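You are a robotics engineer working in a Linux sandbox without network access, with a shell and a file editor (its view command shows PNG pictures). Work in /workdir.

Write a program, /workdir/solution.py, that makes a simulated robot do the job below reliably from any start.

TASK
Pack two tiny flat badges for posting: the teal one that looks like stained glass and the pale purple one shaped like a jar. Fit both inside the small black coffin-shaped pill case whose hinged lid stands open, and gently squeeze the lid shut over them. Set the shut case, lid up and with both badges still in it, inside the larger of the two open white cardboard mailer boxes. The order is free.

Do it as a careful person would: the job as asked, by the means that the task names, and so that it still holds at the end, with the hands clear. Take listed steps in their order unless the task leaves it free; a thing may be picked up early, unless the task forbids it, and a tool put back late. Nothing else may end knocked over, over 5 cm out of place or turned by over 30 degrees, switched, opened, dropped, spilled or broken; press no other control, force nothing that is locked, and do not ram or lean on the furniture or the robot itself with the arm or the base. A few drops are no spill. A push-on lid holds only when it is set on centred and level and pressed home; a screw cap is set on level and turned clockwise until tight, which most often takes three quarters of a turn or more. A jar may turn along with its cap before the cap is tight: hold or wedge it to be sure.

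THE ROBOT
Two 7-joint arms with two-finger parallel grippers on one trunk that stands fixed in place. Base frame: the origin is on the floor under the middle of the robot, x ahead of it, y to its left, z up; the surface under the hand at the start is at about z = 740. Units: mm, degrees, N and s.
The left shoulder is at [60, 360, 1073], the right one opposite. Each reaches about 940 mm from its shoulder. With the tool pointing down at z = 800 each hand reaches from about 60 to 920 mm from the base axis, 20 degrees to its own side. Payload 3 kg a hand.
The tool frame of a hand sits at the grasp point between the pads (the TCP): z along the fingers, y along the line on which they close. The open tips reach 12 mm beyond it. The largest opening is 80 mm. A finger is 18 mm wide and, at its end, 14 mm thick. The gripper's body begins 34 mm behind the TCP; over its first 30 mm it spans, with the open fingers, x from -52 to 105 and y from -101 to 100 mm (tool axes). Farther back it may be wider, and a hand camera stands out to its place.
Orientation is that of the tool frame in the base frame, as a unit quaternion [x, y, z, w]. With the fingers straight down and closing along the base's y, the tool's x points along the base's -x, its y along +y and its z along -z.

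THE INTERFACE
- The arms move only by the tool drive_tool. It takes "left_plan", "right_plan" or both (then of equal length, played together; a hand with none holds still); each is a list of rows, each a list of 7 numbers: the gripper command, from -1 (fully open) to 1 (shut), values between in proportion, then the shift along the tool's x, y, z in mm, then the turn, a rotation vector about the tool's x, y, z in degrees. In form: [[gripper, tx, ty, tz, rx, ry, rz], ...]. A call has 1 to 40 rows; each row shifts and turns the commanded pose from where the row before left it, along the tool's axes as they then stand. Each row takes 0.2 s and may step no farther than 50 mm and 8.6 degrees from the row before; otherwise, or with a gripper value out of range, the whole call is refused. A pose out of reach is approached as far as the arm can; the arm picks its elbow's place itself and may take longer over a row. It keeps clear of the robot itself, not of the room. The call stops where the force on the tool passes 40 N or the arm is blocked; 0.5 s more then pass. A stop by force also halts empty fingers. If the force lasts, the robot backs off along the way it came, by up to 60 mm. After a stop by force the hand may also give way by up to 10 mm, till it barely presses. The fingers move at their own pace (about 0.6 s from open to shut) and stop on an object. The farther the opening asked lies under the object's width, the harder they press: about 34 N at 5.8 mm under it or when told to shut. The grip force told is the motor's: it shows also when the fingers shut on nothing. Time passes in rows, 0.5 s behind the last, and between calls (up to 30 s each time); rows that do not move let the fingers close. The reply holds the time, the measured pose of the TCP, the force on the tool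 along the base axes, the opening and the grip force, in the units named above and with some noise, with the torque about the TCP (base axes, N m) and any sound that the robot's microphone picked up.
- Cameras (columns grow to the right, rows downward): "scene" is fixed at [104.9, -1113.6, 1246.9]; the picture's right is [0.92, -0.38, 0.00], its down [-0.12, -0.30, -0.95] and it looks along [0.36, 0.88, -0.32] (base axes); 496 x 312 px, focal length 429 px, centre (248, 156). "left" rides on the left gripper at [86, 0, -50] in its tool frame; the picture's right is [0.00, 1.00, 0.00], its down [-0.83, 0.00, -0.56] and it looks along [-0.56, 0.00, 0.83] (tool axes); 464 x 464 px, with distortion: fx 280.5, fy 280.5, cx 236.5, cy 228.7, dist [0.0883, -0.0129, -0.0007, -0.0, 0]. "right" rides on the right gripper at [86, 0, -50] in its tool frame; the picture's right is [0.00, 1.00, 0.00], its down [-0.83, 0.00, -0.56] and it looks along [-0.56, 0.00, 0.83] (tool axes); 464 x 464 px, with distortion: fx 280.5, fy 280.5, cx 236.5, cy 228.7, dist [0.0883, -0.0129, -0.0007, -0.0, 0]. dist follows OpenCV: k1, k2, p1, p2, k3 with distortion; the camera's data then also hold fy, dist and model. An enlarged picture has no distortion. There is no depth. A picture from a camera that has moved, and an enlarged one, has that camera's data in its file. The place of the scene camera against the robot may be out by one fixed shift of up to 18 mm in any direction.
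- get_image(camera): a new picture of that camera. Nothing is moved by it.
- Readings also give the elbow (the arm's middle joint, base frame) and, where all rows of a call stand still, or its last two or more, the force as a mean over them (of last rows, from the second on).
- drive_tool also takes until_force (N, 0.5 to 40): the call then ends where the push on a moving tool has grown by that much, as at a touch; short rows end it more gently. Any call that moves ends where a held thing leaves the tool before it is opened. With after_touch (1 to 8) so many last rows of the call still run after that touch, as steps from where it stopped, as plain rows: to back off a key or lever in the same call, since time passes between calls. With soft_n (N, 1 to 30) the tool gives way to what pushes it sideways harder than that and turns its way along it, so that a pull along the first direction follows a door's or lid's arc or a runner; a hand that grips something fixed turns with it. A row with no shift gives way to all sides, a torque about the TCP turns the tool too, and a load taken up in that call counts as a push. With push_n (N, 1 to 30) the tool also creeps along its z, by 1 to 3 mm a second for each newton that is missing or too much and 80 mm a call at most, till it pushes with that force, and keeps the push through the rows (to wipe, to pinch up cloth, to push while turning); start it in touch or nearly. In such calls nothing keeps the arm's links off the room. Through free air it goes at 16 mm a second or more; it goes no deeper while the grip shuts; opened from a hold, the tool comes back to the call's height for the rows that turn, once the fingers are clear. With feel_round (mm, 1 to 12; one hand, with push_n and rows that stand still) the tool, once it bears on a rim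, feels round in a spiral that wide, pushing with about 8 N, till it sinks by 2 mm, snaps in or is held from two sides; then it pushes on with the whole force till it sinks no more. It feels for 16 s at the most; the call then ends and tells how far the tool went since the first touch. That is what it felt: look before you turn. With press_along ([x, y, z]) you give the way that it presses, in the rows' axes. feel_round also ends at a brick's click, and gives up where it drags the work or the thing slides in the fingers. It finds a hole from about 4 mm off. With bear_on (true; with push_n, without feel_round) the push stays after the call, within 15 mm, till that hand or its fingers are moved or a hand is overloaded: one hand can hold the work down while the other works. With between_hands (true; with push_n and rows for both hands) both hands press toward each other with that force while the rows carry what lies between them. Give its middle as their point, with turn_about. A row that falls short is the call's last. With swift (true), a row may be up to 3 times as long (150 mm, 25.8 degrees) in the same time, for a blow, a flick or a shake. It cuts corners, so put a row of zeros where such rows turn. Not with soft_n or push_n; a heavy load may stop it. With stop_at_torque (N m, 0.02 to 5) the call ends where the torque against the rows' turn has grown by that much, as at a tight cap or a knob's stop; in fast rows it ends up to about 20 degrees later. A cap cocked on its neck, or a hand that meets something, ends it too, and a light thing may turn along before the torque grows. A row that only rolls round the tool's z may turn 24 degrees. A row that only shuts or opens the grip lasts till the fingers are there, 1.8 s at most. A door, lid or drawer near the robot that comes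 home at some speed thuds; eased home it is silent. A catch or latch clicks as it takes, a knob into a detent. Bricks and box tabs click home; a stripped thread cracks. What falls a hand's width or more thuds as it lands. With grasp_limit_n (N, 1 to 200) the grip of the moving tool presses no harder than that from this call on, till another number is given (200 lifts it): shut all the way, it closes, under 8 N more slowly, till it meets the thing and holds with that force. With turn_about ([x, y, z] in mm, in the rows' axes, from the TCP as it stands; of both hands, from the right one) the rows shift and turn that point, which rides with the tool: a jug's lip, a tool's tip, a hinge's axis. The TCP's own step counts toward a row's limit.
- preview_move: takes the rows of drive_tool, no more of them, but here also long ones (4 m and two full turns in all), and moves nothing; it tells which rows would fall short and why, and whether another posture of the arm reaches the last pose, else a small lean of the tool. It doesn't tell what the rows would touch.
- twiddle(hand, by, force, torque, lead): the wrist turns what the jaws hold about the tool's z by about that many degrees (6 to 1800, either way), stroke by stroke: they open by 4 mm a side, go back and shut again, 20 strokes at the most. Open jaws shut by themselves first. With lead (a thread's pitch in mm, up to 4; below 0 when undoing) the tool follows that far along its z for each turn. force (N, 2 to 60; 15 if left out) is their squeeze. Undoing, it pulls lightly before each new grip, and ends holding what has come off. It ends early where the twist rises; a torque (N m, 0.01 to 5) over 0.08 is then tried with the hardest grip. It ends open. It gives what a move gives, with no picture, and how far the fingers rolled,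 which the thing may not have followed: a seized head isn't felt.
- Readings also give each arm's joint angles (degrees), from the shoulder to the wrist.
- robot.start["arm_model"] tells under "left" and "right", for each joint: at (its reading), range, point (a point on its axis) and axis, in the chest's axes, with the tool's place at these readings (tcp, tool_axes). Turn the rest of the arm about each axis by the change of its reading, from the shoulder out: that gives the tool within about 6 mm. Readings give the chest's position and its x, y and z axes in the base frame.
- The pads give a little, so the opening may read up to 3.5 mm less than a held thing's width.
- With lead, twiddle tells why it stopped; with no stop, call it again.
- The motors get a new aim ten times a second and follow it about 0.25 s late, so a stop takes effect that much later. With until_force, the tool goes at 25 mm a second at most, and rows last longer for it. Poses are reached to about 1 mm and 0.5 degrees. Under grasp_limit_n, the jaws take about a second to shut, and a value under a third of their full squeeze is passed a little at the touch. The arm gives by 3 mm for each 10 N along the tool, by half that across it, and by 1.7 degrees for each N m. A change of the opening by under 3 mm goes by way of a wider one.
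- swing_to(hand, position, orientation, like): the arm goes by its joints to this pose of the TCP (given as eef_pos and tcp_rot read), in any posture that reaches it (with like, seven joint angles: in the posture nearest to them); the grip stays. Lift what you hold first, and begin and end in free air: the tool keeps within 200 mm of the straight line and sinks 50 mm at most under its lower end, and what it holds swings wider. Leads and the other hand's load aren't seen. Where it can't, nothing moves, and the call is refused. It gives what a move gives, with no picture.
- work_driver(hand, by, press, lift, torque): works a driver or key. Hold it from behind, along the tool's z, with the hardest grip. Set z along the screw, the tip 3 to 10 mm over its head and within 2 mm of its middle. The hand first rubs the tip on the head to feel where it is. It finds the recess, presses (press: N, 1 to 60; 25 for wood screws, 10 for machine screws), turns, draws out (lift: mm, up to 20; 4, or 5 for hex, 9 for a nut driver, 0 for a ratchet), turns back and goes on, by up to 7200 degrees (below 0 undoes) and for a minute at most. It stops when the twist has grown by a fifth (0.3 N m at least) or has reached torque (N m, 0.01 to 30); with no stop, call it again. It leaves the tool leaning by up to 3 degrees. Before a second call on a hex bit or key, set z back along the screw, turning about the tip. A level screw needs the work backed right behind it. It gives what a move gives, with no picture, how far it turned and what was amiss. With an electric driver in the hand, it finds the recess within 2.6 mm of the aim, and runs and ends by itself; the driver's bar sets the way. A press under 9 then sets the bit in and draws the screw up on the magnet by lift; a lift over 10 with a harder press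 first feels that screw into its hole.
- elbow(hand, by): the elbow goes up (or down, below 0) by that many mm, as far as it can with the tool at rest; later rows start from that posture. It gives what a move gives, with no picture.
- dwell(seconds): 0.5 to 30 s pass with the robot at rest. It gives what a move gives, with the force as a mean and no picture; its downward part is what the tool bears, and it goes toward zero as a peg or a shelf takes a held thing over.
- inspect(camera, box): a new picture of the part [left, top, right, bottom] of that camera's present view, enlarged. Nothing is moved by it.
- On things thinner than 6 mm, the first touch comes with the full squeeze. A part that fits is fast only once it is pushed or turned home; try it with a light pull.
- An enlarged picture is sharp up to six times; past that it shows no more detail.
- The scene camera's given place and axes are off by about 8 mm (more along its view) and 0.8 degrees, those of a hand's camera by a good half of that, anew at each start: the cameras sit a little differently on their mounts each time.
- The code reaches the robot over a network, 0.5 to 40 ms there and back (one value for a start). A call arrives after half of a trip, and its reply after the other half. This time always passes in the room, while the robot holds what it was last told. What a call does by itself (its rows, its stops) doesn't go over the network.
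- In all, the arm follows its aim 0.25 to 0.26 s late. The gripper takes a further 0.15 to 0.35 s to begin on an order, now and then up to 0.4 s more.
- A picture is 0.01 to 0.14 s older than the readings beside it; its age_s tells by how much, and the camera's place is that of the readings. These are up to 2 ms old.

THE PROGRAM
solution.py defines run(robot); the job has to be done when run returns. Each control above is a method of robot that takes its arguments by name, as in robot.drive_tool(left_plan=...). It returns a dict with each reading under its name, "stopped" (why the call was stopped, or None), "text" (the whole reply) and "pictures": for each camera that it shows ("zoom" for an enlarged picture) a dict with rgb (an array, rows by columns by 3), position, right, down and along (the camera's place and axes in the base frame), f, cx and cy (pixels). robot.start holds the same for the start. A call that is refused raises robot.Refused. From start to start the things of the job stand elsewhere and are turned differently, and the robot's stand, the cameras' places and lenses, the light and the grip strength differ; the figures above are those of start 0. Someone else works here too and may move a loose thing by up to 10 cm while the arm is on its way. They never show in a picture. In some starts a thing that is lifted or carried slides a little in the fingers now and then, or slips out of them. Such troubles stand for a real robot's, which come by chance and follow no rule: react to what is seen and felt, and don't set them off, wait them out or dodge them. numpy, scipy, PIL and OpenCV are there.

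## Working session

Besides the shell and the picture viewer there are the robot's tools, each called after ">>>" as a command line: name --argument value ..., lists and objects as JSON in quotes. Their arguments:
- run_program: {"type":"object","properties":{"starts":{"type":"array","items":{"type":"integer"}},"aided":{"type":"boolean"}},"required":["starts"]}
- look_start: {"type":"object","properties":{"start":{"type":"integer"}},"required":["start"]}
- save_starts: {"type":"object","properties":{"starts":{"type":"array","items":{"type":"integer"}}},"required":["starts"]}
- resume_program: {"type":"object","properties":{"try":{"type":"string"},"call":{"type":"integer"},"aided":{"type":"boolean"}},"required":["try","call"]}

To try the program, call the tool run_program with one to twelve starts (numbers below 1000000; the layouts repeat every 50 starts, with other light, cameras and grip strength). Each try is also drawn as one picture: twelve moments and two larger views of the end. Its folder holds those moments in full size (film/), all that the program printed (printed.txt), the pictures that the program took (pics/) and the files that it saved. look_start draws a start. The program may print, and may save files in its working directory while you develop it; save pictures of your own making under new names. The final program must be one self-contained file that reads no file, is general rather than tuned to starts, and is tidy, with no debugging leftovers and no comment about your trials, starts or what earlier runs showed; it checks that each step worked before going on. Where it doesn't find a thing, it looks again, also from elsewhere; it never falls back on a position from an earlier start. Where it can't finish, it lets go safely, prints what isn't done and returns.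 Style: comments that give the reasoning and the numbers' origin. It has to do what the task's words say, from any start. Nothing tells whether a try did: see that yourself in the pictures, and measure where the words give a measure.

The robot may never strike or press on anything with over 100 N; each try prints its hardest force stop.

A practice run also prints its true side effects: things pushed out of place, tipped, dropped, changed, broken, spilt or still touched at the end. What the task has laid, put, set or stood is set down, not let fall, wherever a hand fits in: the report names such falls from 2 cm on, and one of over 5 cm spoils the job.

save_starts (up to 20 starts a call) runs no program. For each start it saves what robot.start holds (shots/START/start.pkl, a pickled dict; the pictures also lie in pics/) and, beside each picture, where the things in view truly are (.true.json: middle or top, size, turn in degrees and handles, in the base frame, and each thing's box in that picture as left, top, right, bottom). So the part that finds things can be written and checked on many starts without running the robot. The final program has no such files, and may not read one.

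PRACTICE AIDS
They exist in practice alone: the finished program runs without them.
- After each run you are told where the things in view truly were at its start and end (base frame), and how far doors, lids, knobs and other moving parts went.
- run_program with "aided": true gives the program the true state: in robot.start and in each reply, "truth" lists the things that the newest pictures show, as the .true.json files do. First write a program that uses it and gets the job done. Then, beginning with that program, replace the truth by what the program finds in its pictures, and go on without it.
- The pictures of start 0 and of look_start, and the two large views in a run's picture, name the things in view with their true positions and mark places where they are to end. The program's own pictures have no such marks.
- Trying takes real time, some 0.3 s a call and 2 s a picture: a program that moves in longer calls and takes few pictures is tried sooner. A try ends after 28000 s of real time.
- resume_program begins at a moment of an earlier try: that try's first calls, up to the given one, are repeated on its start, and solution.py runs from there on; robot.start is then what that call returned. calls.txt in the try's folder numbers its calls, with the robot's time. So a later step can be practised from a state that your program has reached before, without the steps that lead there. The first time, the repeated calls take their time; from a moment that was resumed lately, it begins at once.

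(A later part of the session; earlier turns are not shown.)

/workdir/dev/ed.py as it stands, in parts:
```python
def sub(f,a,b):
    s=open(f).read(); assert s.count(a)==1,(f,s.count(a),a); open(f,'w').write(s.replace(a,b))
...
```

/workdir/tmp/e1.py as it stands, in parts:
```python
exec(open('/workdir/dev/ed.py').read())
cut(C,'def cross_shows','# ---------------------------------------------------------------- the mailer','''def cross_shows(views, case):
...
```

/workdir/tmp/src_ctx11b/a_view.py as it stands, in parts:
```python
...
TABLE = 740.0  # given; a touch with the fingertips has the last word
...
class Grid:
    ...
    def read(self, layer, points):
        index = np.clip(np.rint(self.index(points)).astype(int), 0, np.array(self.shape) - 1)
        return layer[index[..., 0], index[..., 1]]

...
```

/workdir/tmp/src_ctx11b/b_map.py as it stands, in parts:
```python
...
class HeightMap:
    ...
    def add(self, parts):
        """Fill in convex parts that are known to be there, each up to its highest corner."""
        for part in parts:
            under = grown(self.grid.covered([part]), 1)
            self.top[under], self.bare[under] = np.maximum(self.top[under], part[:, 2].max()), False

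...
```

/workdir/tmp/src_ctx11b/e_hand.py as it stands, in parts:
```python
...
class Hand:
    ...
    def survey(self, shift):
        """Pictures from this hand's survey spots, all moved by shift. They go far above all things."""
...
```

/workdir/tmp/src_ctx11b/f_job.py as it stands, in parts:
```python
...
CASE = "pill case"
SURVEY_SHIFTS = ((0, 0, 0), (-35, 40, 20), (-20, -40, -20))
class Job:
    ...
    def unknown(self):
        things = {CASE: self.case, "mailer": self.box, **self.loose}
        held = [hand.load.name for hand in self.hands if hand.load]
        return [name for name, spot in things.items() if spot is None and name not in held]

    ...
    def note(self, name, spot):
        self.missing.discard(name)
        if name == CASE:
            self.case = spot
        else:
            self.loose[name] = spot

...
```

```bash
cd /workdir && cat src/f_job.py
```

```text
# ---------------------------------------------------------------- the job

CASE = "pill case"
SURVEY_SHIFTS = ((0, 0, 0), (-35, 40, 20), (-20, -40, -20))


class Job:
    """What is known of the things, and the steps that pack them."""

    def __init__(self, robot):
        self.left, self.right = Hand(robot, "left"), Hand(robot, "right")
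        self.hands = [self.right, self.left]  # the right one first: the mailer is on its side
        self.room = self.case = self.box = None
        self.loose = {TEAL: None, JAR: None}  # the badges that are not in the case, and their spots
        self.shut = self.boxed = False
        self.lost_at = {}  # where each thing was last lost sight of
        self.missing = set()  # things to look round for there
        self.lost_at_case = set()  # badges that were last over the open case
        self.fallen = set()  # badges that may lie face down
        self.bumps = []  # patches of table where the fingers met something that the map does not show
        self.first_look = None  # the first survey's pictures, and the loose parts in them
        self.first_room = None
        self.map_in_doubt = False
        self.surveys = 0  # since the last step that worked
        self.approach, self.failed = None, []  # the step's ways and tool yaw; those that went wrong

    # ------------------------------------------------------------ looking

    def survey(self):
        """Look the whole table over. If that does not help, the next survey does so from other spots."""
        shift = np.array(SURVEY_SHIFTS[self.surveys % len(SURVEY_SHIFTS)])
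        self.surveys += 1
        for hand in self.hands:
            self.retire(hand)
        looks = {hand: hand.survey(shift * [1, hand.side, 1]) for hand in (self.left, self.right)}
        views = looks[self.left] + looks[self.right]
        case, score = find_case(views, 0 if self.shut else LID_OPEN)
        # Other black things get up to 0.64. The open case has to be there, so each time less will do.
        self.case = case if score > 0.68 - 0.05 * (self.surveys - 1) * (not self.shut) else None
        if self.case is None and self.shut and CASE in self.lost_at:
            self.case = find_tumbled(views, self.lost_at[CASE])
        for hand in looks if self.case is not None and not self.shut else ():
            if len(close := nearest_views(looks[hand], case[:3], 4)) > 1:
                hand.level(close, case)
        for kind in self.loose:
            self.loose[kind] = self.seek_badge(kind, views)
        heights = HeightMap(views, self.loose_parts())
        if self.box is None:
            self.box = find_box(views, heights)
        if self.box is not None:  # thin white card may not show in the map
            heights.add(box_card(self.box))
        self.room, self.map_in_doubt = Room(heights).beside(self.bumps), False
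        for kind in [kind for kind, badge in self.loose.items() if badge is None]:
            if self.first_look and not shift.any():
                self.loose[kind] = find_fallen(*self.first_look, views, self.loose_parts(), heights)
            if self.loose[kind] is None and kind in self.lost_at_case:
                print(f"The {kind} shows nowhere else, so it lies in the case, hidden or face down.")
                del self.loose[kind]
        if self.first_look is None:
            self.first_look, self.first_room = (views, self.loose_parts()), self.room

    def seek_badge(self, kind, views, near=None):
        """A badge by its print, or else by its back: a dark spot near where it was lost, on table
        that was bare at first. The shaded corners at the feet of other things are not."""
        badge = find_badge(views, kind, near)
        if badge is None and kind in self.lost_at:
            room = self.first_room.beside(self.loose_parts(but=kind))
            badge = find_badge(views, BACK, self.lost_at[kind],
                               lambda spot: room.around(np.r_[spot, TABLE][None]) > 7)
            self.fallen.add(kind)
        return badge

    def unknown(self):
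        things = {CASE: self.case, "mailer": self.box, **self.loose}
        held = [hand.load.name for hand in self.hands if hand.load]
        return [name for name, spot in things.items() if spot is None and name not in held]

    def loose_parts(self, but=None):
        parts = [] if self.case is None or but == CASE else case_parts(self.case)
        return parts + [part for kind, badge in self.loose.items() if badge is not None and kind != but
                        for part in badge_parts(badge)]

    def room_for(self, name, floor=TABLE):
        return self.room.beside(self.loose_parts(but=name), floor)

    def spot(self, name):
        return self.case if name == CASE else self.loose[name]

    def note(self, name, spot):
        self.missing.discard(name)
        if name == CASE:
            self.case = spot
        else:
            self.loose[name] = spot

    def lose(self, name, near):
        if name != CASE and self.case is not None and np.linalg.norm(near[:2] - self.case[:2]) < 30:
            self.lost_at_case.add(name)
        self.note(name, None)
        self.lost_at[name] = np.r_[near[:2], TABLE, near[3:5]]
        self.missing.add(name)

    def sight(self, name, views, near):
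        """Where the pictures show a badge or the case, at or round near; else None."""
        if name == CASE:
            case, score = fit_case(views, near)
            if score < 0.8:  # the shut case fits nearly as well end for end, so the near fit has a lead
                case, score = max((case, score), find_case(views, near[4], near),
                                  key=lambda fit: fit[1] + 0.1 * (fit[0] is case and score > 0.54))
            return case if score > 0.54 else None
        if len(views) > 1:
            return self.seek_badge(name, views, near)
        badge, score = measure_badge(views[0], near, near[2])
        # One picture gives the turn of so round a thing to 10 degrees only.
        if abs(wrapped(badge[3] - near[3], 180)) < 25:
            badge[3] = near[3]
        return badge if score > 0.6 else None

    def check_on(self, name, hand, spot):
        """Measure a thing from where the hand is now. Gives the picture."""
        view = hand.look()
        if name == CASE and spot[4] == LID_OPEN:
            hand.level([view], spot)
        self.note(name, self.sight(name, [view], spot))
        if self.spot(name) is None:
            self.lose(name, spot)
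        return view

    def look_round(self, name):
        """Look for a thing from three sides round where it was."""
        self.missing.remove(name)
        near = self.lost_at[name]
        hand = max(self.hands, key=lambda hand: (bool(hand.load), hand.side * near[1]))
        views, toward = [], bearing(hand.shoulder - near[:3])
        for side, away in ((-70, 70), (0, 110), (70, 70)):
            place = np.r_[near[:2], 1030] + away * heading(toward + side)
            with suppress(FellShort):
                self.go(hand, camera_at(place, toward + 180 + side, 12))
            views.append(hand.look())
        if name != CASE and self.case is not None and any(lies_in(self.case, name, view) for view in views):
            del self.loose[name]
        elif name == CASE and self.shut and any(holds_case(self.box, view) for view in views):
            self.boxed = True
        else:
            self.note(name, self.sight(name, views, near))

    # ------------------------------------------------------------ moving

    def cross(self, hand, goal):
        """Up, across and down to goal. A load goes round tall things, in stages that are each as low
        as they can be, so that it does not fall far if it slips."""
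        goal, room = hand.unwound(goal), self.room and self.room_for(None)
        stops = detour(room, hand.aim, goal) if hand.load else [hand.aim, goal]
        route, *others = [hand.level_way(start, end, room) for start, end in zip(stops, stops[1:])]
        for first, *rest in others:
            route = route[:-1] + [max(route[-1], first, key=lambda pose: pose.tcp[2])] + rest
        hand.drive(*route, step=30 if hand.load else 45)
        hand.drive(goal, step=25)

    def retire(self, hand):
        """Send a hand to its rest, out of the other one's way."""
        if hand.strayed or np.linalg.norm(hand.pose.tcp - hand.rest.tcp) > 20:
            try:
                self.cross(hand, hand.rest)
            finally:
                hand.straighten()

    def go(self, hand, goal):
        for other in self.hands:
            if other is not hand or hand.strayed:
                self.retire(other)
        self.cross(hand, goal)

    def options(self, name, ways, spot, hands, margin):
        """Each (hand, way) that has room, the best first. One that went wrong before comes later:
        another yaw gives another view, with the glare and the shadows elsewhere."""
        def merit(option):
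            score, _, way = option
            return score - 3 * sum(tried is ways and abs(wrapped(way.at(spot)[0].yaw - yaw)) < 30
                                   for tried, yaw in filter(None, self.failed))

        options = open_ways(ways, spot, hands, self.room_for(name, spot[2]), margin)
        return [option[1:] for option in sorted(options, key=merit, reverse=True)]

    def choose(self, name, ways, spot, hands):
        for hand, way in self.options(name, ways, spot, hands, 2.0):
            return hand, way
        raise self.no_room(name)

    def no_room(self, name):
        """The map may show more than is there, so a new survey is to follow."""
        self.map_in_doubt = True
        return Stuck(f"no hand has room at the {name}")

    def home_in(self, name, hand, ways, way):
        """Come down over a thing. It is measured from where the camera sees it best, and just
        before the fingers get there a last look makes sure of it. Gives its spot and that look."""
        spot = self.spot(name)
        self.go(hand, way.at(spot)[0].raised(HOVER))
        self.approach = (ways, hand.aim.yaw)
        if spot[2] > TABLE:  # it does not stand out from its ground; the touch will tell
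            hand.ease(way.poses[0].raised(LOW_HOVER).at(spot))
            return spot, hand.look()
        self.check_on(name, hand, spot)
        seen = self.spot(name)
        if seen is None or np.linalg.norm(seen[:2] - spot[:2]) > 5 or abs(wrapped(seen[3] - spot[3])) > 4:
            raise Stuck(f"the {name} is not where it was")
        hand.ease(way.at(seen)[0].raised(LOW_HOVER))
        view = hand.look()
        if name == CASE and case_shows([view], seen) < 0.42 or (
                name != CASE and measure_badge(view, seen, seen[2])[1] < 0.5):
            self.lose(name, seen)
            raise Stuck(f"the {name} is no longer under the hand")
        return seen, view

    def rise(self, hand, by=HOVER):
        """Straight up, slowly at first, while the fingers are among things."""
        hand.drive(hand.aim.raised(25), step=8)
        hand.drive(hand.aim.raised(by - 25), step=20)

    # ------------------------------------------------------------ the steps

    def suits(self, case, margin):
        """Whether all that is left to do can be done with the case at this spot."""
        needs = [(LIFT_WAYS, [self.right])] + [(SQUEEZE_WAYS, self.hands)] * (not self.shut)
        if not all(is_open(ways, case, hands, self.room, margin) for ways, hands in needs):
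            return False
        return all(self.packers(kind, case, margin) or self.cornered(kind, case) for kind in self.loose)

    def cornered(self, kind, case):
        """Whether a badge cannot be gripped wherever the case is, and the case at that spot
        does not hinder nudging it."""
        badge = self.loose[kind]
        if badge is None or is_open(BADGE_WAYS, badge, self.hands, self.room.beside([], badge[2]), 4):
            return False
        return (is_open(NUDGE_WAYS, badge, self.hands, self.room.beside(case_parts(case)), 4)
                or not is_open(NUDGE_WAYS, badge, self.hands, self.room, 4))

    def packers(self, kind, case, margin=2.0):
        """The hands that can bring this badge into the case at that spot."""
        holders = [hand for hand in self.hands if hand.load and hand.load.name == kind]
        hands = [hand for hand in holders or self.hands if is_open(LAY_WAYS, case, [hand], self.room, margin)]
        if holders or not hands:
            return hands
        room = self.room.beside(case_parts(case), self.loose[kind][2])
        return [hand for hand in hands if is_open(BADGE_WAYS, self.loose[kind], [hand], room, min(margin, 4))]

    def in_the_open(self, badge):
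        """Whether a badge at this spot is out of the case's way and easy to take."""
        return (self.case is None or np.linalg.norm(badge[:2] - self.case[:2]) > 110) and is_open(
            BADGE_WAYS, badge, [self.right], self.room.beside([], badge[2]), 12)

    def cramped(self):
        """Whether the case has to be moved before the work can go on."""
        if self.shut:
            return not is_open(LIFT_WAYS, self.case, self.hands, self.room, 2.0)
        return not self.suits(self.case, 5)

    def way_to_slide(self):
        """How to slide the case to where there is room to work on it, or None. If the fingers cannot
        get in along the open tray, one finger first pulls it out of its corner; it may turn as it comes."""
        room = self.room_for(CASE)

        def steerable(spot, margin):
            return all(is_open(CAGE_WAYS, spot + [0, 0, 0, turned, 0], self.hands, room, margin)
                       for turned in (-20, 0, 20))

        if self.shut:
            means = [(PRESS_WAYS, [0], self.suits)]
        else:
            means = [(CAGE_WAYS, range(-120, 121, 12), self.suits)]
            if not is_open(CAGE_WAYS, self.case, self.hands, room, 12):
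                means.append((HOOK_WAYS, [0], steerable))
        for (ways, turns, will_do), margin in itertools.product(means, (14, 9)):
            options = self.options(CASE, ways, self.case, self.hands, 3.0)[:12]
            if plan := plan_drag(self.case[:5], options, room, turns, lambda spot: will_do(spot, margin)):
                return ways, *plan
        return None

    def slide_case(self, ways, hand, way, track, lead):
        case, _ = self.home_in(CASE, hand, ways, way)
        entry = way.at(case)[0]
        if self.shut:
            self.lose(CASE, case)  # if the fingers miss it, it has to be looked for
            hand.touch_down(entry, early=2 if case[2] == TABLE else 10)
            hand.rub(*[way.at(spot)[0] for spot in track])
        else:
            hand.ease(entry)
            hand.set_gap(way.poses[-1].gap)
            for spot in track:
                hand.ease(way.at(spot + lead)[-1])
                self.case = spot
            hand.set_gap(entry.gap)
        self.rise(hand)
        self.check_on(CASE, hand, track[-1])
        if self.case is not None and np.abs(placed(CASE_FOOT, self.case) - placed(CASE_FOOT, case)).max() < 4:
            raise Stuck("the case did not follow the fingers")

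    def fetch_badge(self):
        """Take a badge that can go straight into the case, or else one that the other hand can
        put down in the open. Failing that, one has to be nudged out of its corner."""
        awkward = [kind for kind, badge in self.loose.items() if not self.in_the_open(badge)]
        choices = [(kind, self.packers(kind, self.case)) for kind in self.loose]
        for kind, hands in choices + [(kind, self.hands) for kind in awkward]:
            for hand, way in self.options(kind, BADGE_WAYS, self.loose[kind], hands, 3.0):
                return self.pick_badge(kind, hand, way)
        if not awkward:
            raise self.no_room(CASE)
        return self.nudge_badge(awkward[0])

    def nudge_badge(self, kind):
        badge = self.loose[kind]
        packers = [hand for hand in self.hands if is_open(LAY_WAYS, self.case, [hand], self.room, 2.0)]
        options = self.options(kind, NUDGE_WAYS, badge, self.hands, 2.0)[:24]
        plan = plan_nudge(badge, options, self.room_for(kind), packers)
        if plan is None or badge[2] > TABLE:
            raise self.no_room(kind)
        hand, way, goal = plan
        pose = way.at(badge)[0]
        self.go(hand, pose.raised(LOW_HOVER))
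        self.approach = (NUDGE_WAYS, hand.aim.yaw)
        self.lose(kind, badge)  # afterwards it is measured anew
        hand.touch_down(pose, early=2)
        if hand.pose.tcp[2] < pose.tcp[2] - 1.9:  # the bare table is 2.5 lower, the thinner badge 0.5
            raise Stuck(f"the {kind} is not under the fingertips")
        hand.rub(way.at(goal)[0])
        self.rise(hand)

    def pick_badge(self, kind, hand, way):
        direct = hand in self.packers(kind, self.case)
        badge, view = self.home_in(kind, hand, BADGE_WAYS, way)
        self.lose(kind, badge)  # if the grip fails, it has to be looked for
        pose = way.at(badge)[0]
        hand.touch_down(pose, early=2 if badge[2] == TABLE else 6)
        # A wire or a ring is too thin for the map. Shutting would drag it along and miss the badge.
        if badge[2] == TABLE and hand.pose.tcp[2] > pose.tcp[2] + 1.8:
            prints = [pose.points(block(xs, ys, (TIP - 1, TIP + 3))) for xs, ys, _ in finger_ends(pose.gap)]
            self.bumps += prints
            self.room = self.room.beside(prints)
            raise Stuck(f"a finger came down on something beside the {kind}")
        # 10 N hold 3 g with ease. A badge is 19 to 24 mm between the pads, less their give.
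        hand.grip(kind, way, badge, badge_parts(badge), view, 10, (13, 27))
        self.note(kind, None)
        self.lost_at_case.discard(kind)
        hand.load.unsure = not direct
        self.rise(hand, 40)
        if direct:
            self.badge_offset(hand, hand.look())

    def badge_offset(self, hand, view):
        """How far the held badge is off the pads' middle; with more than 4.5 mm it is taken anew."""
        kind, slid = hand.load.name, hand.load.slid(view)
        if slid is None and kind in self.fallen:  # its back is plain
            return 0.0
        if slid is None or abs(slid) > 4.5:
            hand.load.unsure = True
            raise Stuck(f"the {kind} has slid in the fingers")
        return slid

    def lay_badge(self, hand):
        kind = hand.load.name
        _, way = self.choose(CASE, LAY_WAYS, self.case, [hand])
        case, view = self.home_in(CASE, hand, LAY_WAYS, way)
        slid = self.badge_offset(hand, view)
        # The badge and the fingers have 3.5 mm to spare each way, so they share the correction.
        pose = way.at(case)[0]
        pose = replace(pose, tcp=pose.tcp - pose.axes[:, 0] * slid / 2)
        hand.touch_down(pose, early=7)  # it may come to lie on the other badge
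        hand.release()
        del self.loose[kind]
        self.rise(hand)
        view = self.check_on(CASE, hand, case)
        if self.case is not None and not lies_in(self.case, kind, view):
            self.lose(kind, case[:4])
            raise Stuck(f"the {kind} does not show in the case")

    def squeeze_lid(self):
        hand, way = self.choose(CASE, SQUEEZE_WAYS, self.case, self.hands)
        case, _ = self.home_in(CASE, hand, SQUEEZE_WAYS, way)
        side = np.sign(way.poses[0].roll)
        hand.ease(way.at(case)[0])
        # The low finger stays put while the other closes in small steps; the catch takes near 36.
        for gap in (72, 65, 58, 52, 47, 42, 38, 34, 31, 28):
            pose = squeezing(side, gap).at(case)
            clicked = "click" in hand.drive(pose, pose, step=2, grasp_limit_n=12)["text"]
            if clicked:
                break
        hand.set_gap(hand.pose.gap + 10)
        self.rise(hand)
        self.check_on(CASE, hand, np.r_[case[:4], 0])
        if self.case is None:
            self.lost_at[CASE] = np.r_[case[:4], 0 if clicked else LID_OPEN]
        self.shut = clicked
        if not clicked:
            raise Stuck("the lid did not click")

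    def lift_case(self):
        reachable = is_open(LIFT_WAYS, self.case, [self.right], self.room, 2.0)
        hand, way = self.choose(CASE, LIFT_WAYS, self.case, [self.right] if reachable else self.hands)
        case, view = self.home_in(CASE, hand, LIFT_WAYS, way)
        self.lose(CASE, case)  # if the grip fails, it has to be looked for
        hand.ease(way.at(case)[0])
        hand.grip(CASE, way, case[:5], case_parts(case), view, 20, (30, 46))  # it is 40.6 wide there
        self.note(CASE, None)
        if case[2] > TABLE:  # the grip is a rough one, and what the case lay on springs back
            hand.load.unsure, self.room = True, self.first_room
        self.rise(hand, 40)

    def stow_case(self, hand):
        def best_pose(slid):
            options = list(stow_ways(self.box, hand.load, slid, hand))
            if not options:
                raise Stuck("the hand cannot bring the case into the mailer")
            return max(options, key=lambda option: option[0])[1].at(self.box)

        slid = 0.0
        self.go(hand, best_pose(slid).raised(125))
        for height in (125, 80):  # the case over the flaps, and between them
            hand.ease(best_pose(slid).raised(height))
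            view = hand.look()
            box, support = fit_box([view], self.box)
            if support < 0.5 or np.linalg.norm(box[:2] - self.box[:2]) > 8:
                self.box = None
                raise Stuck("the mailer is not where it was")
            self.box, slid = box, hand.load.slid(view)
            if slid is None or abs(slid) > 10:
                hand.load.unsure = True
                raise Stuck("the case has slid in the fingers")
        pose = best_pose(slid)
        hand.ease(pose.raised(55))
        hand.touch_down(pose, early=6)
        hand.release()
        self.rise(hand, 125)
        self.boxed = holds_case(self.box, hand.look())
        if not self.boxed:
            self.lose(CASE, np.r_[self.box, 0])

    def put_down(self, hand):
        """Set the load on free table, near where it was taken from."""
        load, room = hand.load, self.room_for(hand.load.name)

        def will_do(spot):
            if any(np.linalg.norm(spot[:2] - tried[:2]) < 40 for tried in load.spots_tried):
                return False
            if not is_open([load.way], spot, [hand], room, 9):
                return False
            if load.name == CASE:
                return room.around(placed(CASE_FOOT, spot)) > 10 and self.suits(spot, 9)
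            return room.around(spot[None, :3]) > 40 and self.in_the_open(spot)

        spot = next(filter(will_do, spots_round(load.origin, 320, (0, -45, 45, 90), room, 30)), load.origin)
        load.spots_tried += (spot,)
        pose = load.way.at(spot)[0]
        self.go(hand, pose.raised(40))
        hand.touch_down(pose, early=20)
        hand.release()
        self.note(load.name, spot)
        self.rise(hand)
        self.check_on(load.name, hand, spot)

    def can_deliver(self, hand):
        if self.unknown() or hand.load.unsure:
            return False
        if hand.load.name == CASE:
            return hand is self.right
        return hand in self.packers(hand.load.name, self.case)

    def next_step(self):
        holder = next((hand for hand in self.hands if hand.load), None)
        if self.missing:
            return self.look_round(min(self.missing))
        if holder and not self.can_deliver(holder):
            return self.put_down(holder)
        if not holder and (self.unknown() or self.map_in_doubt):
            return self.survey()
        if holder and holder.load.name == CASE:
            self.stow_case(holder)
        elif holder:
            self.lay_badge(holder)
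        elif self.cramped() and (plan := self.way_to_slide()):
            self.slide_case(*plan)
        elif self.shut:
            self.lift_case()
        elif self.loose:
            self.fetch_badge()
        else:
            self.squeeze_lid()
        self.surveys = 0

    def finish(self):
        """Work until the case is in the mailer, or trying again no longer helps. After a setback
        the next step follows from what is known then."""
        for _ in range(100):
            self.approach = None
            try:
                self.next_step()
            except Stuck as why:
                print(f"Setback: {why}.")
                self.failed.append(self.approach)
                if isinstance(why, Dropped):
                    self.lose(why.load.name, np.r_[why.where, why.load.origin[3:]])
            if self.boxed or len(self.failed) > 24 or self.surveys > len(SURVEY_SHIFTS):
                return

    def clear_hands(self):
        """Set down what is still held, and go back to rest; each hand has three tries."""
        for hand in self.hands:
            for _ in range(3):
                try:
                    if hand.load:
                        self.put_down(hand)
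                    self.cross(hand, hand.rest)
                    break
                except Stuck as why:
                    print(f"Could not clear the {hand.name} hand: {why}.")


def run(robot):
    job = Job(robot)
    job.finish()
    job.clear_hands()
    undone = [] if job.boxed else [f"the {name} was not found" for name in job.unknown()]
    undone += [f"the {kind} is not in the case" for kind in job.loose]
    undone += ["the lid is not shut"] * (not job.shut) + ["the case is not in the mailer"] * (not job.boxed)
    print("Not done: " + "; ".join(undone) + "." if undone else "Done.")
```

```bash
cd /workdir && ls dev; cat mk.sh; tail -40 runs/039_start45/calls.txt | tr '\n' ';'; ls runs/039_start45/pics | grep -v json | tail -14 | tr '\n' ' '; ls runs/039_start45/film
```

```text
a1.py
a2.py
a3.py
a4.py
a5.py
b1.py
b2.py
b3.py
bd.py
c1.py
c2.py
c3.py
c4.py
c5.py
c6.py
c7.py
c8.py
c9.py
calall.py
dry.sh
e1.py
e2.py
e3.py
ed.py
geo.py
hm.py
hm2.py
lg.sh
lib0.py
mont.py
off.py
old_survey.py
plan0.py
r1.py
r2.py
r3.py
sab.py
sm.py
survey_job.py
t1.py
t10.py
t2.py
t3.py
t4.py
t5.py
t6.py
t7.py
t8.py
t9.py
trace.py
u1.py
u2.py
u3.py
u4.py
u5.py
u6.py
u7.py
v1.py
v10.py
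v11.py
v2.py
v3.py
v4.py
v5.py
v6.py
v7.py
v8.py
v9.py
w1.py
w2.py
where.py
x1.py
x2.py
y1.py
y2.py
y3.py
y4.py
y5.py
y6.py
y7.py
y8.py
y9.py
z1.py
z2.py
z3.py
cd /workdir; if [ "$1" = final ]; then cat src/*.py > solution.py; else cat src/*.py dev/trace.py > solution.py; fi; python -c "import solution" && wc -l solution.py
128 212.4 s get_image;129 214.4 s drive_tool;130 215.7 s drive_tool;131 218.0 s drive_tool;132 220.1 s drive_tool;133 222.1 s drive_tool;134 223.7 s drive_tool;135 225.2 s drive_tool;136 226.8 s drive_tool;137 228.5 s drive_tool;138 230.1 s drive_tool;139 231.4 s drive_tool;140 231.4 s get_image;141 237.6 s drive_tool;142 238.6 s drive_tool;143 238.6 s get_image;144 241.4 s drive_tool;145 241.5 s get_image;146 243.5 s drive_tool;147 245.2 s drive_tool;148 246.7 s drive_tool;149 247.7 s drive_tool;150 256.4 s drive_tool;151 259.3 s drive_tool;152 260.2 s drive_tool;153 261.3 s drive_tool;154 261.3 s get_image;155 264.1 s drive_tool;156 264.2 s get_image;157 266.2 s drive_tool;158 269.0 s drive_tool;159 273.2 s drive_tool;160 275.0 s drive_tool;161 276.5 s drive_tool;162 278.3 s drive_tool;163 278.3 s get_image;164 282.6 s drive_tool;165 283.6 s drive_tool;166 284.9 s drive_tool;167 285.9 s drive_tool;126_right.png 128_right.png 135_right.png 139_right.png 141_right.png 148_right.png 151_right.png 154_right.png 167_right.png 171_right.png 173_right.png 183_right.png 185_right.png 193_right.png 00_0s.png
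01_17s.png
02_35s.png
03_46s.png
04_79s.png
05_98s.png
06_119s.png
07_150s.png
08_176s.png
09_199s.png
10_238s.png
11_286s.png
```

```bash
cd /workdir && cat src/e_hand.py
```

```text
# ---------------------------------------------------------------- the hands

# Where each camera looks the table over from, at z = 1090: x, y, and the tool's yaw and pitch.
# The spots lie about 100 mm apart and out of line, so that edges of any direction show parallax.
SURVEY = {
    "left": ((330, 200, -20, 15), (420, 90, 0, 25), (340, -30, -20, 12), (480, -20, 20, 18),
             (520, 130, 0, 25), (620, 70, -20, 18), (620, 230, -70, 25), (740, 70, -110, 25),
             (740, 210, -90, 25), (500, 280, -50, 20)),
    "right": ((330, -400, 20, 15), (420, -290, 0, 25), (340, -150, 25, 12), (450, -50, 45, 18),
              (540, -130, 0, 25), (560, -270, -20, 18), (650, -160, 20, 15), (750, -130, 110, 25),
              (780, -300, 95, 25), (650, -400, 60, 22), (500, -450, 30, 20)),
}


@dataclass
class Load:
    """What a hand holds: its name, the way it was taken, where from, its corners in the tool
    frame, the opening under which it cannot be between the pads, the hand's pose at the grip,
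    and a picture of it from just before."""

    name: str
    way: Way
    origin: np.ndarray
    shape: np.ndarray
    least_gap: float
    grip: Pose
    picture: View
    unsure: bool = False  # it has slid or knocked against something, and must be taken anew
    spots_tried: tuple = ()  # where it could not be set down

    def slid(self, view):
        """How far it has moved along the tool's x since the fingers came round it, by the pattern
        on its top; None if that pattern does not show. The pads also centre it and turn it square."""
        def pattern(view, half, axes, origin):
            log = np.log(view.rgb.astype(np.float32) + 10)
            log += 2 * (log - log.mean(axis=2, keepdims=True))  # gloss changes the tint the least
            detail = blurred(log, 0.7) - blurred(log, 2.5)
            # With the contrast evened out, a shadow's edge counts no more than a printed line.
            detail /= np.sqrt(blurred((detail ** 2).mean(axis=2), 2.5) + 0.04 ** 2)[..., None]
            top = self.shape[:, 2].min()
            return view.flatten(detail, Grid(-half, half, 0.5), top, axes=axes, origin=origin)

        half = (0.35 * np.ptp(self.shape[:, :2], axis=0)).clip(0, 20)
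        field = pattern(view, half + [14, 4], view.axes, view.tcp)
        stamps = (pattern(self.picture, half, self.grip.axes @ turn("z", turned), self.grip.tcp)
                  for turned in range(-30, 31, 6))
        match = np.max([cv2.matchTemplate(field, stamp, cv2.TM_CCOEFF_NORMED) for stamp in stamps],
                       axis=(0, 2))
        return match.argmax() * 0.5 - 14 if match.max() > 0.33 else None


class Dropped(Stuck):
    """The hand's load has left the fingers."""

    def __init__(self, load, where):
        super().__init__(f"the {load.name} slipped out of the fingers")
        self.load, self.where = load, where


class FellShort(Stuck):
    """A hand has not got to where it was sent."""


class Hand:
    """One arm with its gripper and its camera."""

    def __init__(self, robot, name):
        self.robot, self.name = robot, name
        self.side = 1 if name == "left" else -1
        self.shoulder = np.add(robot.start["chest position"], robot.start["arm_model"][name]["point"][0])
        # The right hand rests farther out: the left one may have to work in front of its shoulder.
        self.rest = Pose(np.array([420.0, 480.0 if name == "left" else -620.0, 1080.0]))
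        self.mount, self.gains, self.levellings, self.load = None, np.ones(3), 0, None
        self.strayed = False  # it has fallen short since it was last straightened
        self.read(robot.start)
        self.aim = self.pose

    def read(self, reply):
        tcp, turned, gap = (reply[f"{self.name}_{key}"] for key in ("eef_pos", "tcp_rot", "finger_gap"))
        self.pose = self.unwound(Pose.of(tcp, Rotation.from_quat(turned).as_matrix(), gap))

    def easy_yaw(self, point):
        """The tool's yaw with the last joint in the middle of its range of 164 degrees each way."""
        return bearing(point - self.shoulder) - 45 * self.side

    def unwound(self, pose):
        middle = self.easy_yaw(pose.tcp)
        return replace(pose, yaw=middle + wrapped(pose.yaw - middle))

    def stretch(self, pose):
        """How far the wrist is from the shoulder at pose."""
        along = pose.axes[:, 2]
        back = self.shoulder - pose.tcp + WRIST_BEHIND * along
        return np.hypot(back @ along, np.linalg.norm(np.cross(back, along)) - WRIST_BESIDE)

    def spare_reach(self, pose):
        """How many mm the arm has to spare at pose; below 0 also if the last joint lacks range."""
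        if abs(wrapped(pose.yaw - self.easy_yaw(pose.tcp))) > 142:
            return -100.0
        stretch = self.stretch(pose)
        return min(ARM_LENGTH - stretch, stretch - ARM_FOLDED + ELBOW_PLAY)

    def unfolded(self, pose):
        """The pose, leaned away from the shoulder if the elbow would otherwise meet its stop.
        Only down at the table, where the fingers must stay as planned, does it count on its play."""
        least = ARM_FOLDED - np.interp(pose.tcp[2], (TABLE + 20, TABLE + 50), (ELBOW_PLAY, 0))
        ahead, aside, _ = heading(bearing(pose.tcp - self.shoulder) - pose.yaw)
        leans = (replace(pose, pitch=pose.pitch + by * ahead, roll=pose.roll + by * aside)
                 for by in np.arange(0, 30, 0.5))
        return next((lean for lean in leans if self.stretch(lean) >= least), pose)

    def reaches(self, *poses, spare=7):
        return all(self.spare_reach(pose) > spare for pose in poses)

    def level_way(self, start, end, room):
        """Poses from over start to over end, at the lowest height with 15 mm of room all round."""
        gap = self.aim.gap if self.load else end.gap
        points = np.vstack([hand_points(round(gap))] + ([self.load.shape] if self.load else []))
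        for z in itertools.count(min(start.tcp[2], end.tcp[2]), 15):
            route = [pose.at_height(max(z, pose.tcp[2])) for pose in (start, end)]
            if not self.reaches(*map(self.unfolded, way_through(route))):  # a lean swings the wrist wide
                route[1:1] = [pose.upright() for pose in route]
            lowered = (pose.raised(-15).points(points) for pose in way_through(route))
            if not room or all(room.around(body) >= 15 for body in lowered):
                return route

    def drive(self, *goals, step=45.0, **options):
        """Move straight through the goals, step mm a row, and come to rest. Gives the reply."""
        rows, last = [], self.aim
        for goal in goals:
            grip = 1.0 if self.load else float(np.clip(1 - goal.gap / 40, -1, 1))
            for stage in map(self.unfolded, last.steps(self.unwound(goal), step)):
                for pose in last.steps(stage, step + 1):
                    spin = Rotation.from_matrix(last.axes.T @ pose.axes).as_rotvec(degrees=True)
                    rows.append([grip, *map(float, last.axes.T @ (pose.tcp - last.tcp)), *map(float, spin)])
                    last = pose
            rows.append([grip] + [0.0] * 6)  # the arm follows a row late and would cut the corner
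        for first in range(0, len(rows), 40):
            try:
                reply = self.robot.drive_tool(**{f"{self.name}_plan": rows[first:first + 40]}, **options)
            except self.robot.Refused as why:
                self.aim = replace(self.pose, gap=self.aim.gap)
                raise Stuck(f"a move of the {self.name} hand was refused ({why})") from why
            self.read(reply)
            if reply["stopped"]:
                break
        # Rows count from the commanded pose, which the readings miss by a millimetre either way.
        arrived = np.linalg.norm(self.pose.tcp - last.tcp) < 10 and abs(self.pose.yaw - last.yaw) < 3
        trusted = np.linalg.norm(self.pose.tcp - last.tcp) < 2.5 and not reply["stopped"]
        self.aim = replace(self.pose.mixed(last, 0.5 * trusted), gap=last.gap)
        if self.load and self.pose.gap < self.load.least_gap:
            load, self.load = self.load, None
            raise Dropped(load, self.pose.tcp)
        if not arrived and not (reply["stopped"] and "until_force" in options):
            self.strayed = True
            raise FellShort(f"the {self.name} hand did not get to {last.tcp.round()}")
        return reply

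    def straighten(self):
        """Swing to rest in the posture of the start. Rows let the elbow drift, at worst till a joint
        is at its stop or the arm is in the other one's way. A swing may sink by 50 mm."""
        if self.pose.tcp[2] > HeightMap.levels[-1] + 100:
            with suppress(self.robot.Refused):
                self.read(self.robot.swing_to(
                    hand=self.name, position=self.rest.tcp.tolist(),
                    orientation=Rotation.from_matrix(self.rest.axes).as_quat().tolist(),
                    like=list(self.robot.start[f"{self.name}_joint angles"])))
            self.aim, self.strayed = replace(self.pose, gap=self.aim.gap), False

    def ease(self, goal):
        """Go to goal at 25 mm/s, ready to stop at a touch; 3 N is five times the force's noise."""
        if self.drive(goal, step=5, until_force=3)["stopped"]:
            if self.load:
                self.load.unsure = True
            raise Stuck(f"the {self.name} hand met something at {self.pose.tcp.round()}")

    def touch_down(self, goal, early):
        """Feel for what the hand should come to rest on at goal, or up to early mm above it."""
        self.ease(goal.raised(early + 2))
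        if not self.drive(goal.raised(-6), step=0.4, until_force=2)["stopped"]:
            raise Stuck(f"the {self.name} hand found nothing to rest on at {goal.tcp.round()}")

    def rub(self, *goals):
        """Slide what the fingertips rest on, bearing down with 5 N."""
        self.drive(*[goal.at_height(self.aim.tcp[2]) for goal in goals], step=3, push_n=5)

    def set_gap(self, gap, **options):
        """Move only the fingers. They may begin up to 0.75 s late. Gives the reply."""
        return self.drive(*[replace(self.aim, gap=gap)] * 2, **options)

    def grip(self, name, way, spot, parts, view, force, gaps):
        """Shut on the thing that view shows at spot; the opening must then lie within gaps."""
        halted = self.set_gap(0, grasp_limit_n=force)["stopped"]
        gap = self.pose.gap
        if halted or not gaps[0] < gap < gaps[1]:
            self.set_gap(way.poses[0].gap)
            raise Stuck(f"the fingers shut to {gap} mm, which is not the {name}")
        shape = (np.vstack(parts) - self.pose.tcp) @ self.pose.axes
        self.load = Load(name, way, spot, shape, gaps[0], self.pose, view)
        self.aim = replace(self.aim, gap=gap)

    def release(self):
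        """Open by 5.5 mm: clear of the pads' give, and no wider, for there are walls near."""
        self.load = None
        self.set_gap(self.pose.gap + 5.5)

    def look(self):
        picture = self.robot.get_image(camera=self.name)["pictures"][self.name]
        mount = np.zeros(6) if self.mount is None else self.mount
        view = View(picture, mount, self.gains, self.pose.tcp, self.pose.axes, self.pose.gap)
        if self.load:
            view.hide(self.load.shape)
        return view

    def level(self, views, case):
        """The survey's pictures all look down, so they leave the camera's height open by up to
        5 mm. The open case, of known size and on the table, tells it; the mean of all looks counts."""
        fit, support = fit_outline(case_parts, case, (8, 8, 8, 8, 0), views,
                                   lambda view: darkness(view, case), 0.1, (5, 4, 2.5, 1.5))
        if support > 0.66:
            self.levellings += 1
            up = views[0].told_axes.T @ views[0].axes @ pointing_down(0, 20).T @ UP  # at the survey's pitch
            self.mount[:3] += up * (case[2] - fit[2]) / self.levellings

    def survey(self, shift):
        """Pictures from this hand's survey spots, all moved by shift. They go far above all things."""
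        views = []
        for x, y, yaw, pitch in SURVEY[self.name]:
            with suppress(FellShort):  # a picture from short of the spot does as well
                self.drive(camera_at(np.array([x, y, 1090.0]) + shift, yaw, pitch))
            views.append(self.look())
        self.drive(self.rest)
        if self.mount is None:
            gains = white_balance(views)
            self.gains = self.gains * gains
            for view in views:
                view.balance(gains)
            self.mount = calibrate(views)
        if self.mount is None:
            raise Stuck(f"the {self.name} camera's pictures show too little to calibrate it")
        return views
```

```bash
cd /workdir && cat > dev/ver.py <<'EOF'
"""Per run: the open case just before the last squeeze, the shut case after it, and the last picture."""
import sys, glob, os, json
import numpy as np, cv2
tiles = []
for d in sorted(glob.glob(f'runs/{sys.argv[1]}_start*'), key=lambda s: int(s.split('start')[1])):
    calls = [l.split() for l in open(d + '/calls.txt')]
    kinds = [c[3] for c in calls]; t = [float(c[1]) for c in calls]
    shots = [i for i, k in enumerate(kinds) if k == 'get_image']
    pics = sorted(p for p in glob.glob(d + '/pics/*.png') if not os.path.basename(p).startswith('000'))
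    assert len(pics) == len(shots), (d, len(pics), len(shots))
    sq = [n for n in range(1, len(shots) - 1) if shots[n + 1] - shots[n] >= 10
          and np.diff(t[shots[n] + 1:shots[n + 1]]).max() < 3.2 and np.median(np.diff(t[shots[n] + 1:shots[n + 1]])) < 2.2
          and shots[n] - shots[n - 1] == 2]
    row = []
    for p in ([pics[sq[-1]], pics[sq[-1] + 1]] if sq else [None, None]) + [pics[-1]]:
        if p is None:
            row.append(np.zeros((210, 210, 3), np.uint8)); continue
        im = cv2.imread(p)
        if not row: im = im[70:330, 106:366]
        elif len(row) == 1: im = im[30:330, 86:386]
        im = np.uint8(255 * (im / 255.) ** 0.8)
        row.append(cv2.resize(im, (210, 210), interpolation=cv2.INTER_AREA))
    cv2.putText(row[0], d.split('start')[1], (2, 16), 0, 0.6, (0, 255, 0), 2)
    tiles.append(np.hstack(row))
while len(tiles) % 2: tiles.append(np.zeros_like(tiles[0]))
cv2.imwrite('tmp/ver.png', np.vstack([np.hstack(tiles[i:i + 2]) for i in range(0, len(tiles), 2)]))
EOF
python3 dev/ver.py 039
```

```text
(no output)
```

View /workdir/tmp/ver.png

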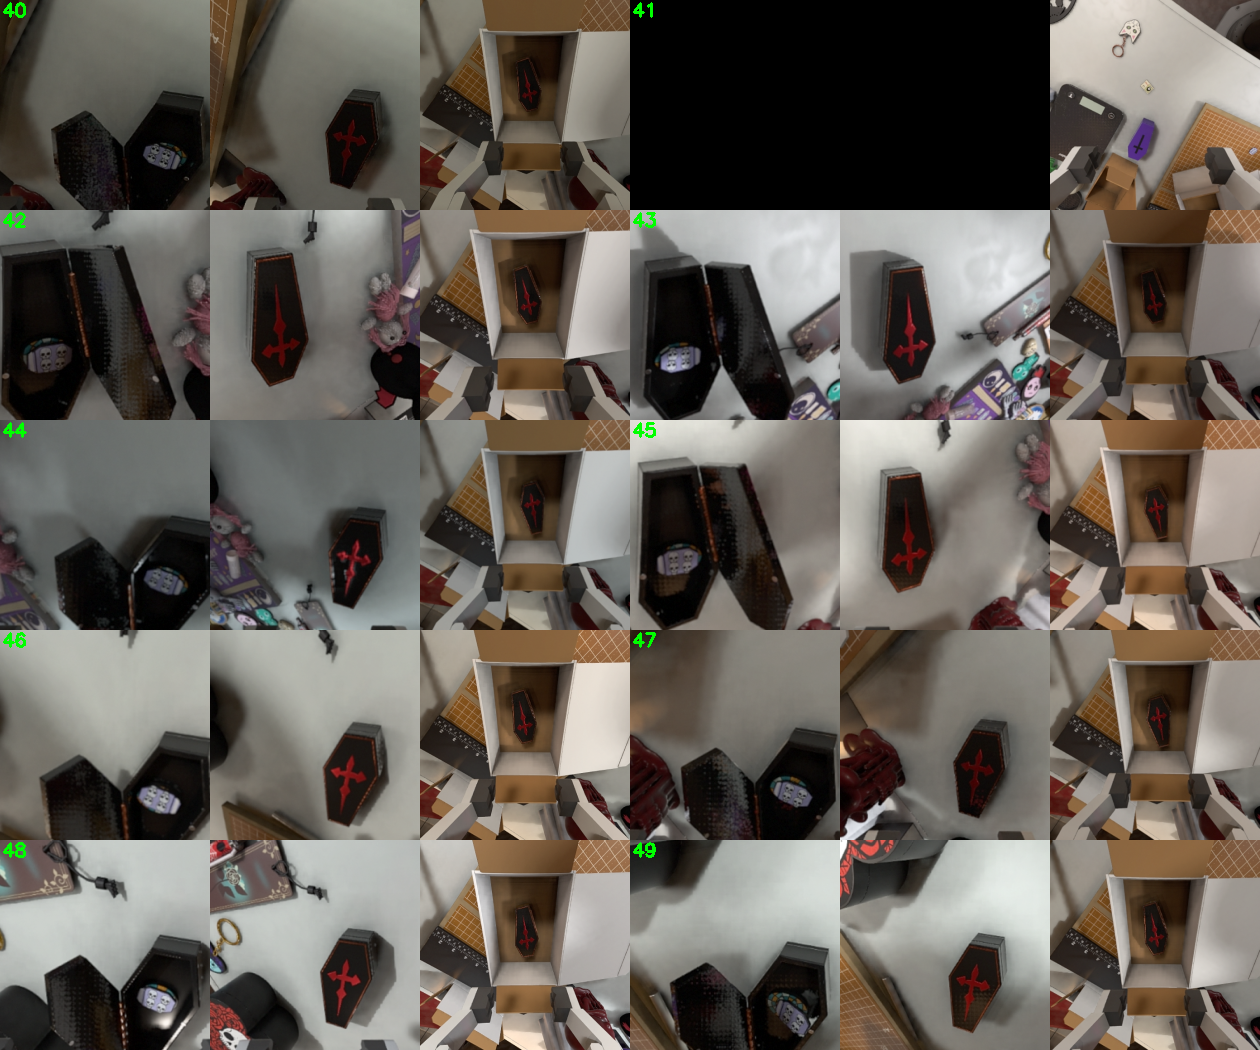

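```bash
cd /workdir && cat dev/ed.py && python3 - <<'EOF'
exec(open('dev/ed.py').read())
sub(F, '''        self.map_in_doubt = False
        self.surveys = 0  # since''', '''        self.map_in_doubt = False
        self.lost_aloft = False  # since the last survey a badge has been lost from above the table
        self.surveys = 0  # since''')
sub(F, '''        """Look the whole table over. If that does not help, the next survey does so from other spots."""
        shift = np.array(SURVEY_SHIFTS[self.surveys % len(SURVEY_SHIFTS)])
        self.surveys += 1
''', '''        """Look the whole table over. If that does not help, the next survey does so from other spots.
        But a badge on top of some thing shows only against the first pictures, and so from their spots."""
        shift = np.array(SURVEY_SHIFTS[0 if self.lost_aloft else self.surveys % len(SURVEY_SHIFTS)])
        self.surveys, self.lost_aloft = self.surveys + 1, False
''')
sub(F, '''            self.lost_at_case.add(name)
        self.note(name, None)
''', '''            self.lost_at_case.add(name)
        self.lost_aloft |= name != CASE and near[2] > TABLE
        self.note(name, None)
''')
sub(F, '''    def loose_parts(self, but=None):''', '''    def needs_survey(self):
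        return not any(hand.load for hand in self.hands) and not self.missing and bool(
            self.unknown() or self.map_in_doubt)

    def loose_parts(self, but=None):''')
sub(F, '''        if not holder and (self.unknown() or self.map_in_doubt):
            return self.survey()
''', '''        if self.needs_survey():
            return self.survey()
''')
sub(F, '''            if self.boxed or len(self.failed) > 24 or self.surveys > len(SURVEY_SHIFTS):
''', '''            if self.boxed or len(self.failed) > 24 or self.surveys > len(SURVEY_SHIFTS) and self.needs_survey():
''')
EOF
awk 'length>110' src/*.py; sed -n 1,35p src/a_view.py
```

```text
def sub(f,a,b):
    s=open(f).read(); assert s.count(a)==1,(f,s.count(a),a); open(f,'w').write(s.replace(a,b))
def cut(f,a,b,new):
    s=open(f).read(); i=s.index(a); j=s.index(b,i) if b else len(s); open(f,'w').write(s[:i]+new+s[j:])
A,B,C,D,E,F=['/workdir/src/'+n+'.py' for n in ('a_view','b_map','c_find','d_plan','e_hand','f_job')]
            if self.boxed or len(self.failed) > 24 or self.surveys > len(SURVEY_SHIFTS) and self.needs_survey():
"""Pack two badges into the coffin pill case, shut it and set it into the large white mailer.

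Both hand cameras first look the table over. Those pictures calibrate the cameras and give a
height map, against which every pose of a hand is checked. Each thing is measured again from
close by just before it is touched, and each step is checked before the next one begins.
Lengths are in mm, angles in degrees, forces in N.
"""
import copy
import itertools
from contextlib import suppress
from dataclasses import dataclass, replace
from functools import cached_property, lru_cache

import cv2
import numpy as np
from scipy import ndimage
from scipy.optimize import least_squares
from scipy.sparse.csgraph import dijkstra
from scipy.spatial import ConvexHull
from scipy.spatial.transform import Rotation

TABLE = 740.0  # given; a touch with the fingertips has the last word
UP = np.array([0.0, 0.0, 1.0])


class Stuck(Exception):
    """A step cannot be done as things stand; the text says why."""


# ---------------------------------------------------------------- geometry


def turn(axis, degrees):
    return cv2.Rodrigues(np.radians(degrees) * np.eye(3)["xyz".index(axis)])[0]
```

```bash
cd /workdir && python3 - <<'EOF'
exec(open('dev/ed.py').read())
sub(F, '''            if self.boxed or len(self.failed) > 24 or self.surveys > len(SURVEY_SHIFTS) and self.needs_survey():
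''', '''            searched_out = self.surveys > len(SURVEY_SHIFTS) and self.needs_survey()
            if self.boxed or searched_out or len(self.failed) > 24:
''')
sub(F, '''        return not any(hand.load for hand in self.hands) and not self.missing and bool(
            self.unknown() or self.map_in_doubt)
''', '''        free = not self.missing and not any(hand.load for hand in self.hands)
        return free and (self.map_in_doubt or bool(self.unknown()))
''')
EOF
awk 'length>110' src/*.py; sh mk.sh; cat dev/trace.py | head -60; cat dev/lg.sh
```

```text
2030 solution.py


# ======== development trace (not part of the program)
import pickle as _pk, time as _tm
np.set_printoptions(suppress=True,precision=1,linewidth=220)
_T={}; _N=[0]
def _log(*a):
    with open('log.txt','a') as f: print(*a,file=f)
class _Spy:
    def __init__(s,r): s.r=r; s.start=r.start; s.Refused=r.Refused
    def __getattr__(s,n):
        f=getattr(s.r,n)
        def g(**k):
            r=f(**k); _N[0]+=1
            for e in (r.get('truth') or []): _T[e['name']]=e
            if n=='drive_tool':
                h='left' if 'left_plan' in k else 'right'; ex=[l for l in r['text'].split('\n') if not l.startswith(("left_","right_","chest","time","stops so","left joints","right joints"))]
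                ex=[l[:22]+'..touch' if 'as much as was asked' in l else l for l in ex]
                with open('moves.txt','a') as o: print(_N[0],r['time_s'],h[0],len(k[h+'_plan']),r[h+'_eef_pos'],r[h+'_finger_gap'],r[h+'_grasp_force'],r[h+'_ft_force'],[int(a) for a in r[h+'_joint angles']],*ex,file=o)
                if ex: _log('     ',_N[0],r[h+'_eef_pos'],r[h+'_finger_gap'],*ex)
            return r
        return g
def _tr(name):
    e=_T.get({CASE:'hinged pill case',TEAL:'stained glass badge',JAR:'skull jar badge'}[name])
    return e and (e['centre'],e['yaw'],e.get('tilt'),name==CASE and _T.get('pill case lid',{}).get('now')) or ''
def _wrap(cls,n,after=None,before=True):
    f=getattr(cls,n) if cls else globals()[n]
    def g(*a,**k):
        if before: _log(f'#{_N[0]}',n,*[getattr(x,'name',x) for x in a[1:] if isinstance(x,(str,Hand))])
        try: r=f(*a,**k)
        except Stuck as e:
            if before: _log('   !!',e)
            raise
        if after: after(r,*a,**k)
        return r
    setattr(cls,n,g) if cls else globals().__setitem__(n,g)
def _save(tag,*x): _pk.dump(x,open(f'{_N[0]:03d}_{tag}.pkl','wb'))
def _slim(v):
    d=dict(v.__dict__); d.pop('grey'); d['mount']=d['mount'].copy(); return d
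for _n in 'look_round slide_case nudge_badge pick_badge lay_badge squeeze_lid lift_case stow_case put_down'.split(): _wrap(Job,_n)
_wrap(None,'holds_case',lambda r,b,v:(_log('   in box',r,_tr(CASE)),_save('inbox',_slim(v),b)),False)
_wrap(Job,'survey',lambda r,j:_log('  ',j.case,j.loose,j.box))
def _sg(r,j,name,views,near):
    _log(f'   {_N[0]} sight',name,r,'' if r is None or name!=CASE else round(fit_case(views,r,(1.5,))[1],2),_tr(name)); _save('sight',name,[_slim(v) for v in views],near,r,_tr(name))
_wrap(Job,'sight',_sg,False)
_wrap(Job,'choose',lambda r,j,name,ways,spot,*a:_log('   way',r[0].name,r[1].poses[0].yaw,r[1].poses[0].pitch,r[1].poses[0].roll,r[1].poses[0].gap,round(j.room_for(name,spot[2]).clearance(*r[1].at(spot)))),False)
_wrap(None,'plan_drag',lambda r,*a:_log('   drag',r and (r[0].name,r[1].poses[0].yaw,r[1].poses[0].pitch,r[1].poses[0].roll,r[1].poses[0].gap,r[2][-1],r[3][:2])),False)
_wrap(None,'plan_nudge',lambda r,*a:_log('   nudge',r and (r[0].name,r[1].poses[0].yaw,r[1].poses[0].pitch,r[1].drawback,r[2])),False)
_wrap(Job,'home_in',lambda r,j,name,h,ways,w:ways is BADGE_WAYS and _log('   way',w.poses[0].yaw,w.poses[0].pitch,w.poses[0].gap),False)
_wrap(None,'lies_in',lambda r,*a:_log('   lies_in',r,_tr(a[1])),False)
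_wrap(None,'fit_box',lambda r,v,*a:len(v)==1 and (_log(f'   {_N[0]} box',r),_save('box',_slim(v[0]),a[0])),False)
_wrap(Load,'slid',lambda r,l,v:(_log('   slid',r),_save('slid2',_slim(l.picture),_slim(v),l.shape,l.grip.tcp,l.grip.axes)),False)
_wrap(Hand,'grip',lambda r,h,*a:_log('   grip',h.pose.tcp,h.pose.gap),False)
_wrap(None,'find_tumbled',lambda r,*a:_log('   tumbled',r,_tr(CASE)),False)
_wrap(None,'find_fallen',lambda r,*a:_log('   fallen',r),False)
_wrap(Hand,'level',lambda r,h,v,c:_log('   level',h.name,h.levellings,h.mount[:3]),False)
_hm=HeightMap.__init__
def _h(s,views,loose):
    _hm(s,views,loose); _save('map',s.top,s.bare); _save('survey',[_slim(v) for v in views],loose)
HeightMap.__init__=_h
# compact log: sh dev/lg.sh RUN [from] [to]
grep -v "^ *[0-9]* \[.*stops so far: [0-9]*, the hardest at [0-9]* N$" /workdir/runs/$1/log.txt | sed 's/array//g; s/np.float64//g; s/  */ /g; s/\.0\b//g; s/, False)/)/; s/stops so far: [0-9]*, the hardest at [0-9]* N//' | cut -c1-170 | sed -n "${2:-1},${3:-400}p"
```

```bash
cd /workdir && diff <(cat src/*.py) tmp/solution_ctx11b.py; wc -l solution.py; tail -3 solution.py | cut -c1-120; ls runs | tail -2
```

```text
1459d1458
<         self.lost_aloft = False  # since the last survey a badge has been lost from above the table
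1466,1469c1465,1467
<         """Look the whole table over. If that does not help, the next survey does so from other spots.
<         But a badge on top of some thing shows only against the first pictures, and so from their spots."""
<         shift = np.array(SURVEY_SHIFTS[0 if self.lost_aloft else self.surveys % len(SURVEY_SHIFTS)])
<         self.surveys, self.lost_aloft = self.surveys + 1, False
---
>         """Look the whole table over. If that does not help, the next survey does so from other spots."""
>         shift = np.array(SURVEY_SHIFTS[self.surveys % len(SURVEY_SHIFTS)])
>         self.surveys += 1
1515,1518d1512
<     def needs_survey(self):
<         free = not self.missing and not any(hand.load for hand in self.hands)
<         return free and (self.map_in_doubt or bool(self.unknown()))
< 
1540d1533
<         self.lost_aloft |= name != CASE and near[2] > TABLE
1916c1909
<         if self.needs_survey():
---
>         if not holder and (self.unknown() or self.map_in_doubt):
1944,1945c1937
<             searched_out = self.surveys > len(SURVEY_SHIFTS) and self.needs_survey()
<             if self.boxed or searched_out or len(self.failed) > 24:
---
>             if self.boxed or len(self.failed) > 24 or self.surveys > len(SURVEY_SHIFTS):
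2030 solution.py
HeightMap.__init__=_h
_run=run
def run(robot): _run(_Spy(robot))
039_start48
039_start49
```

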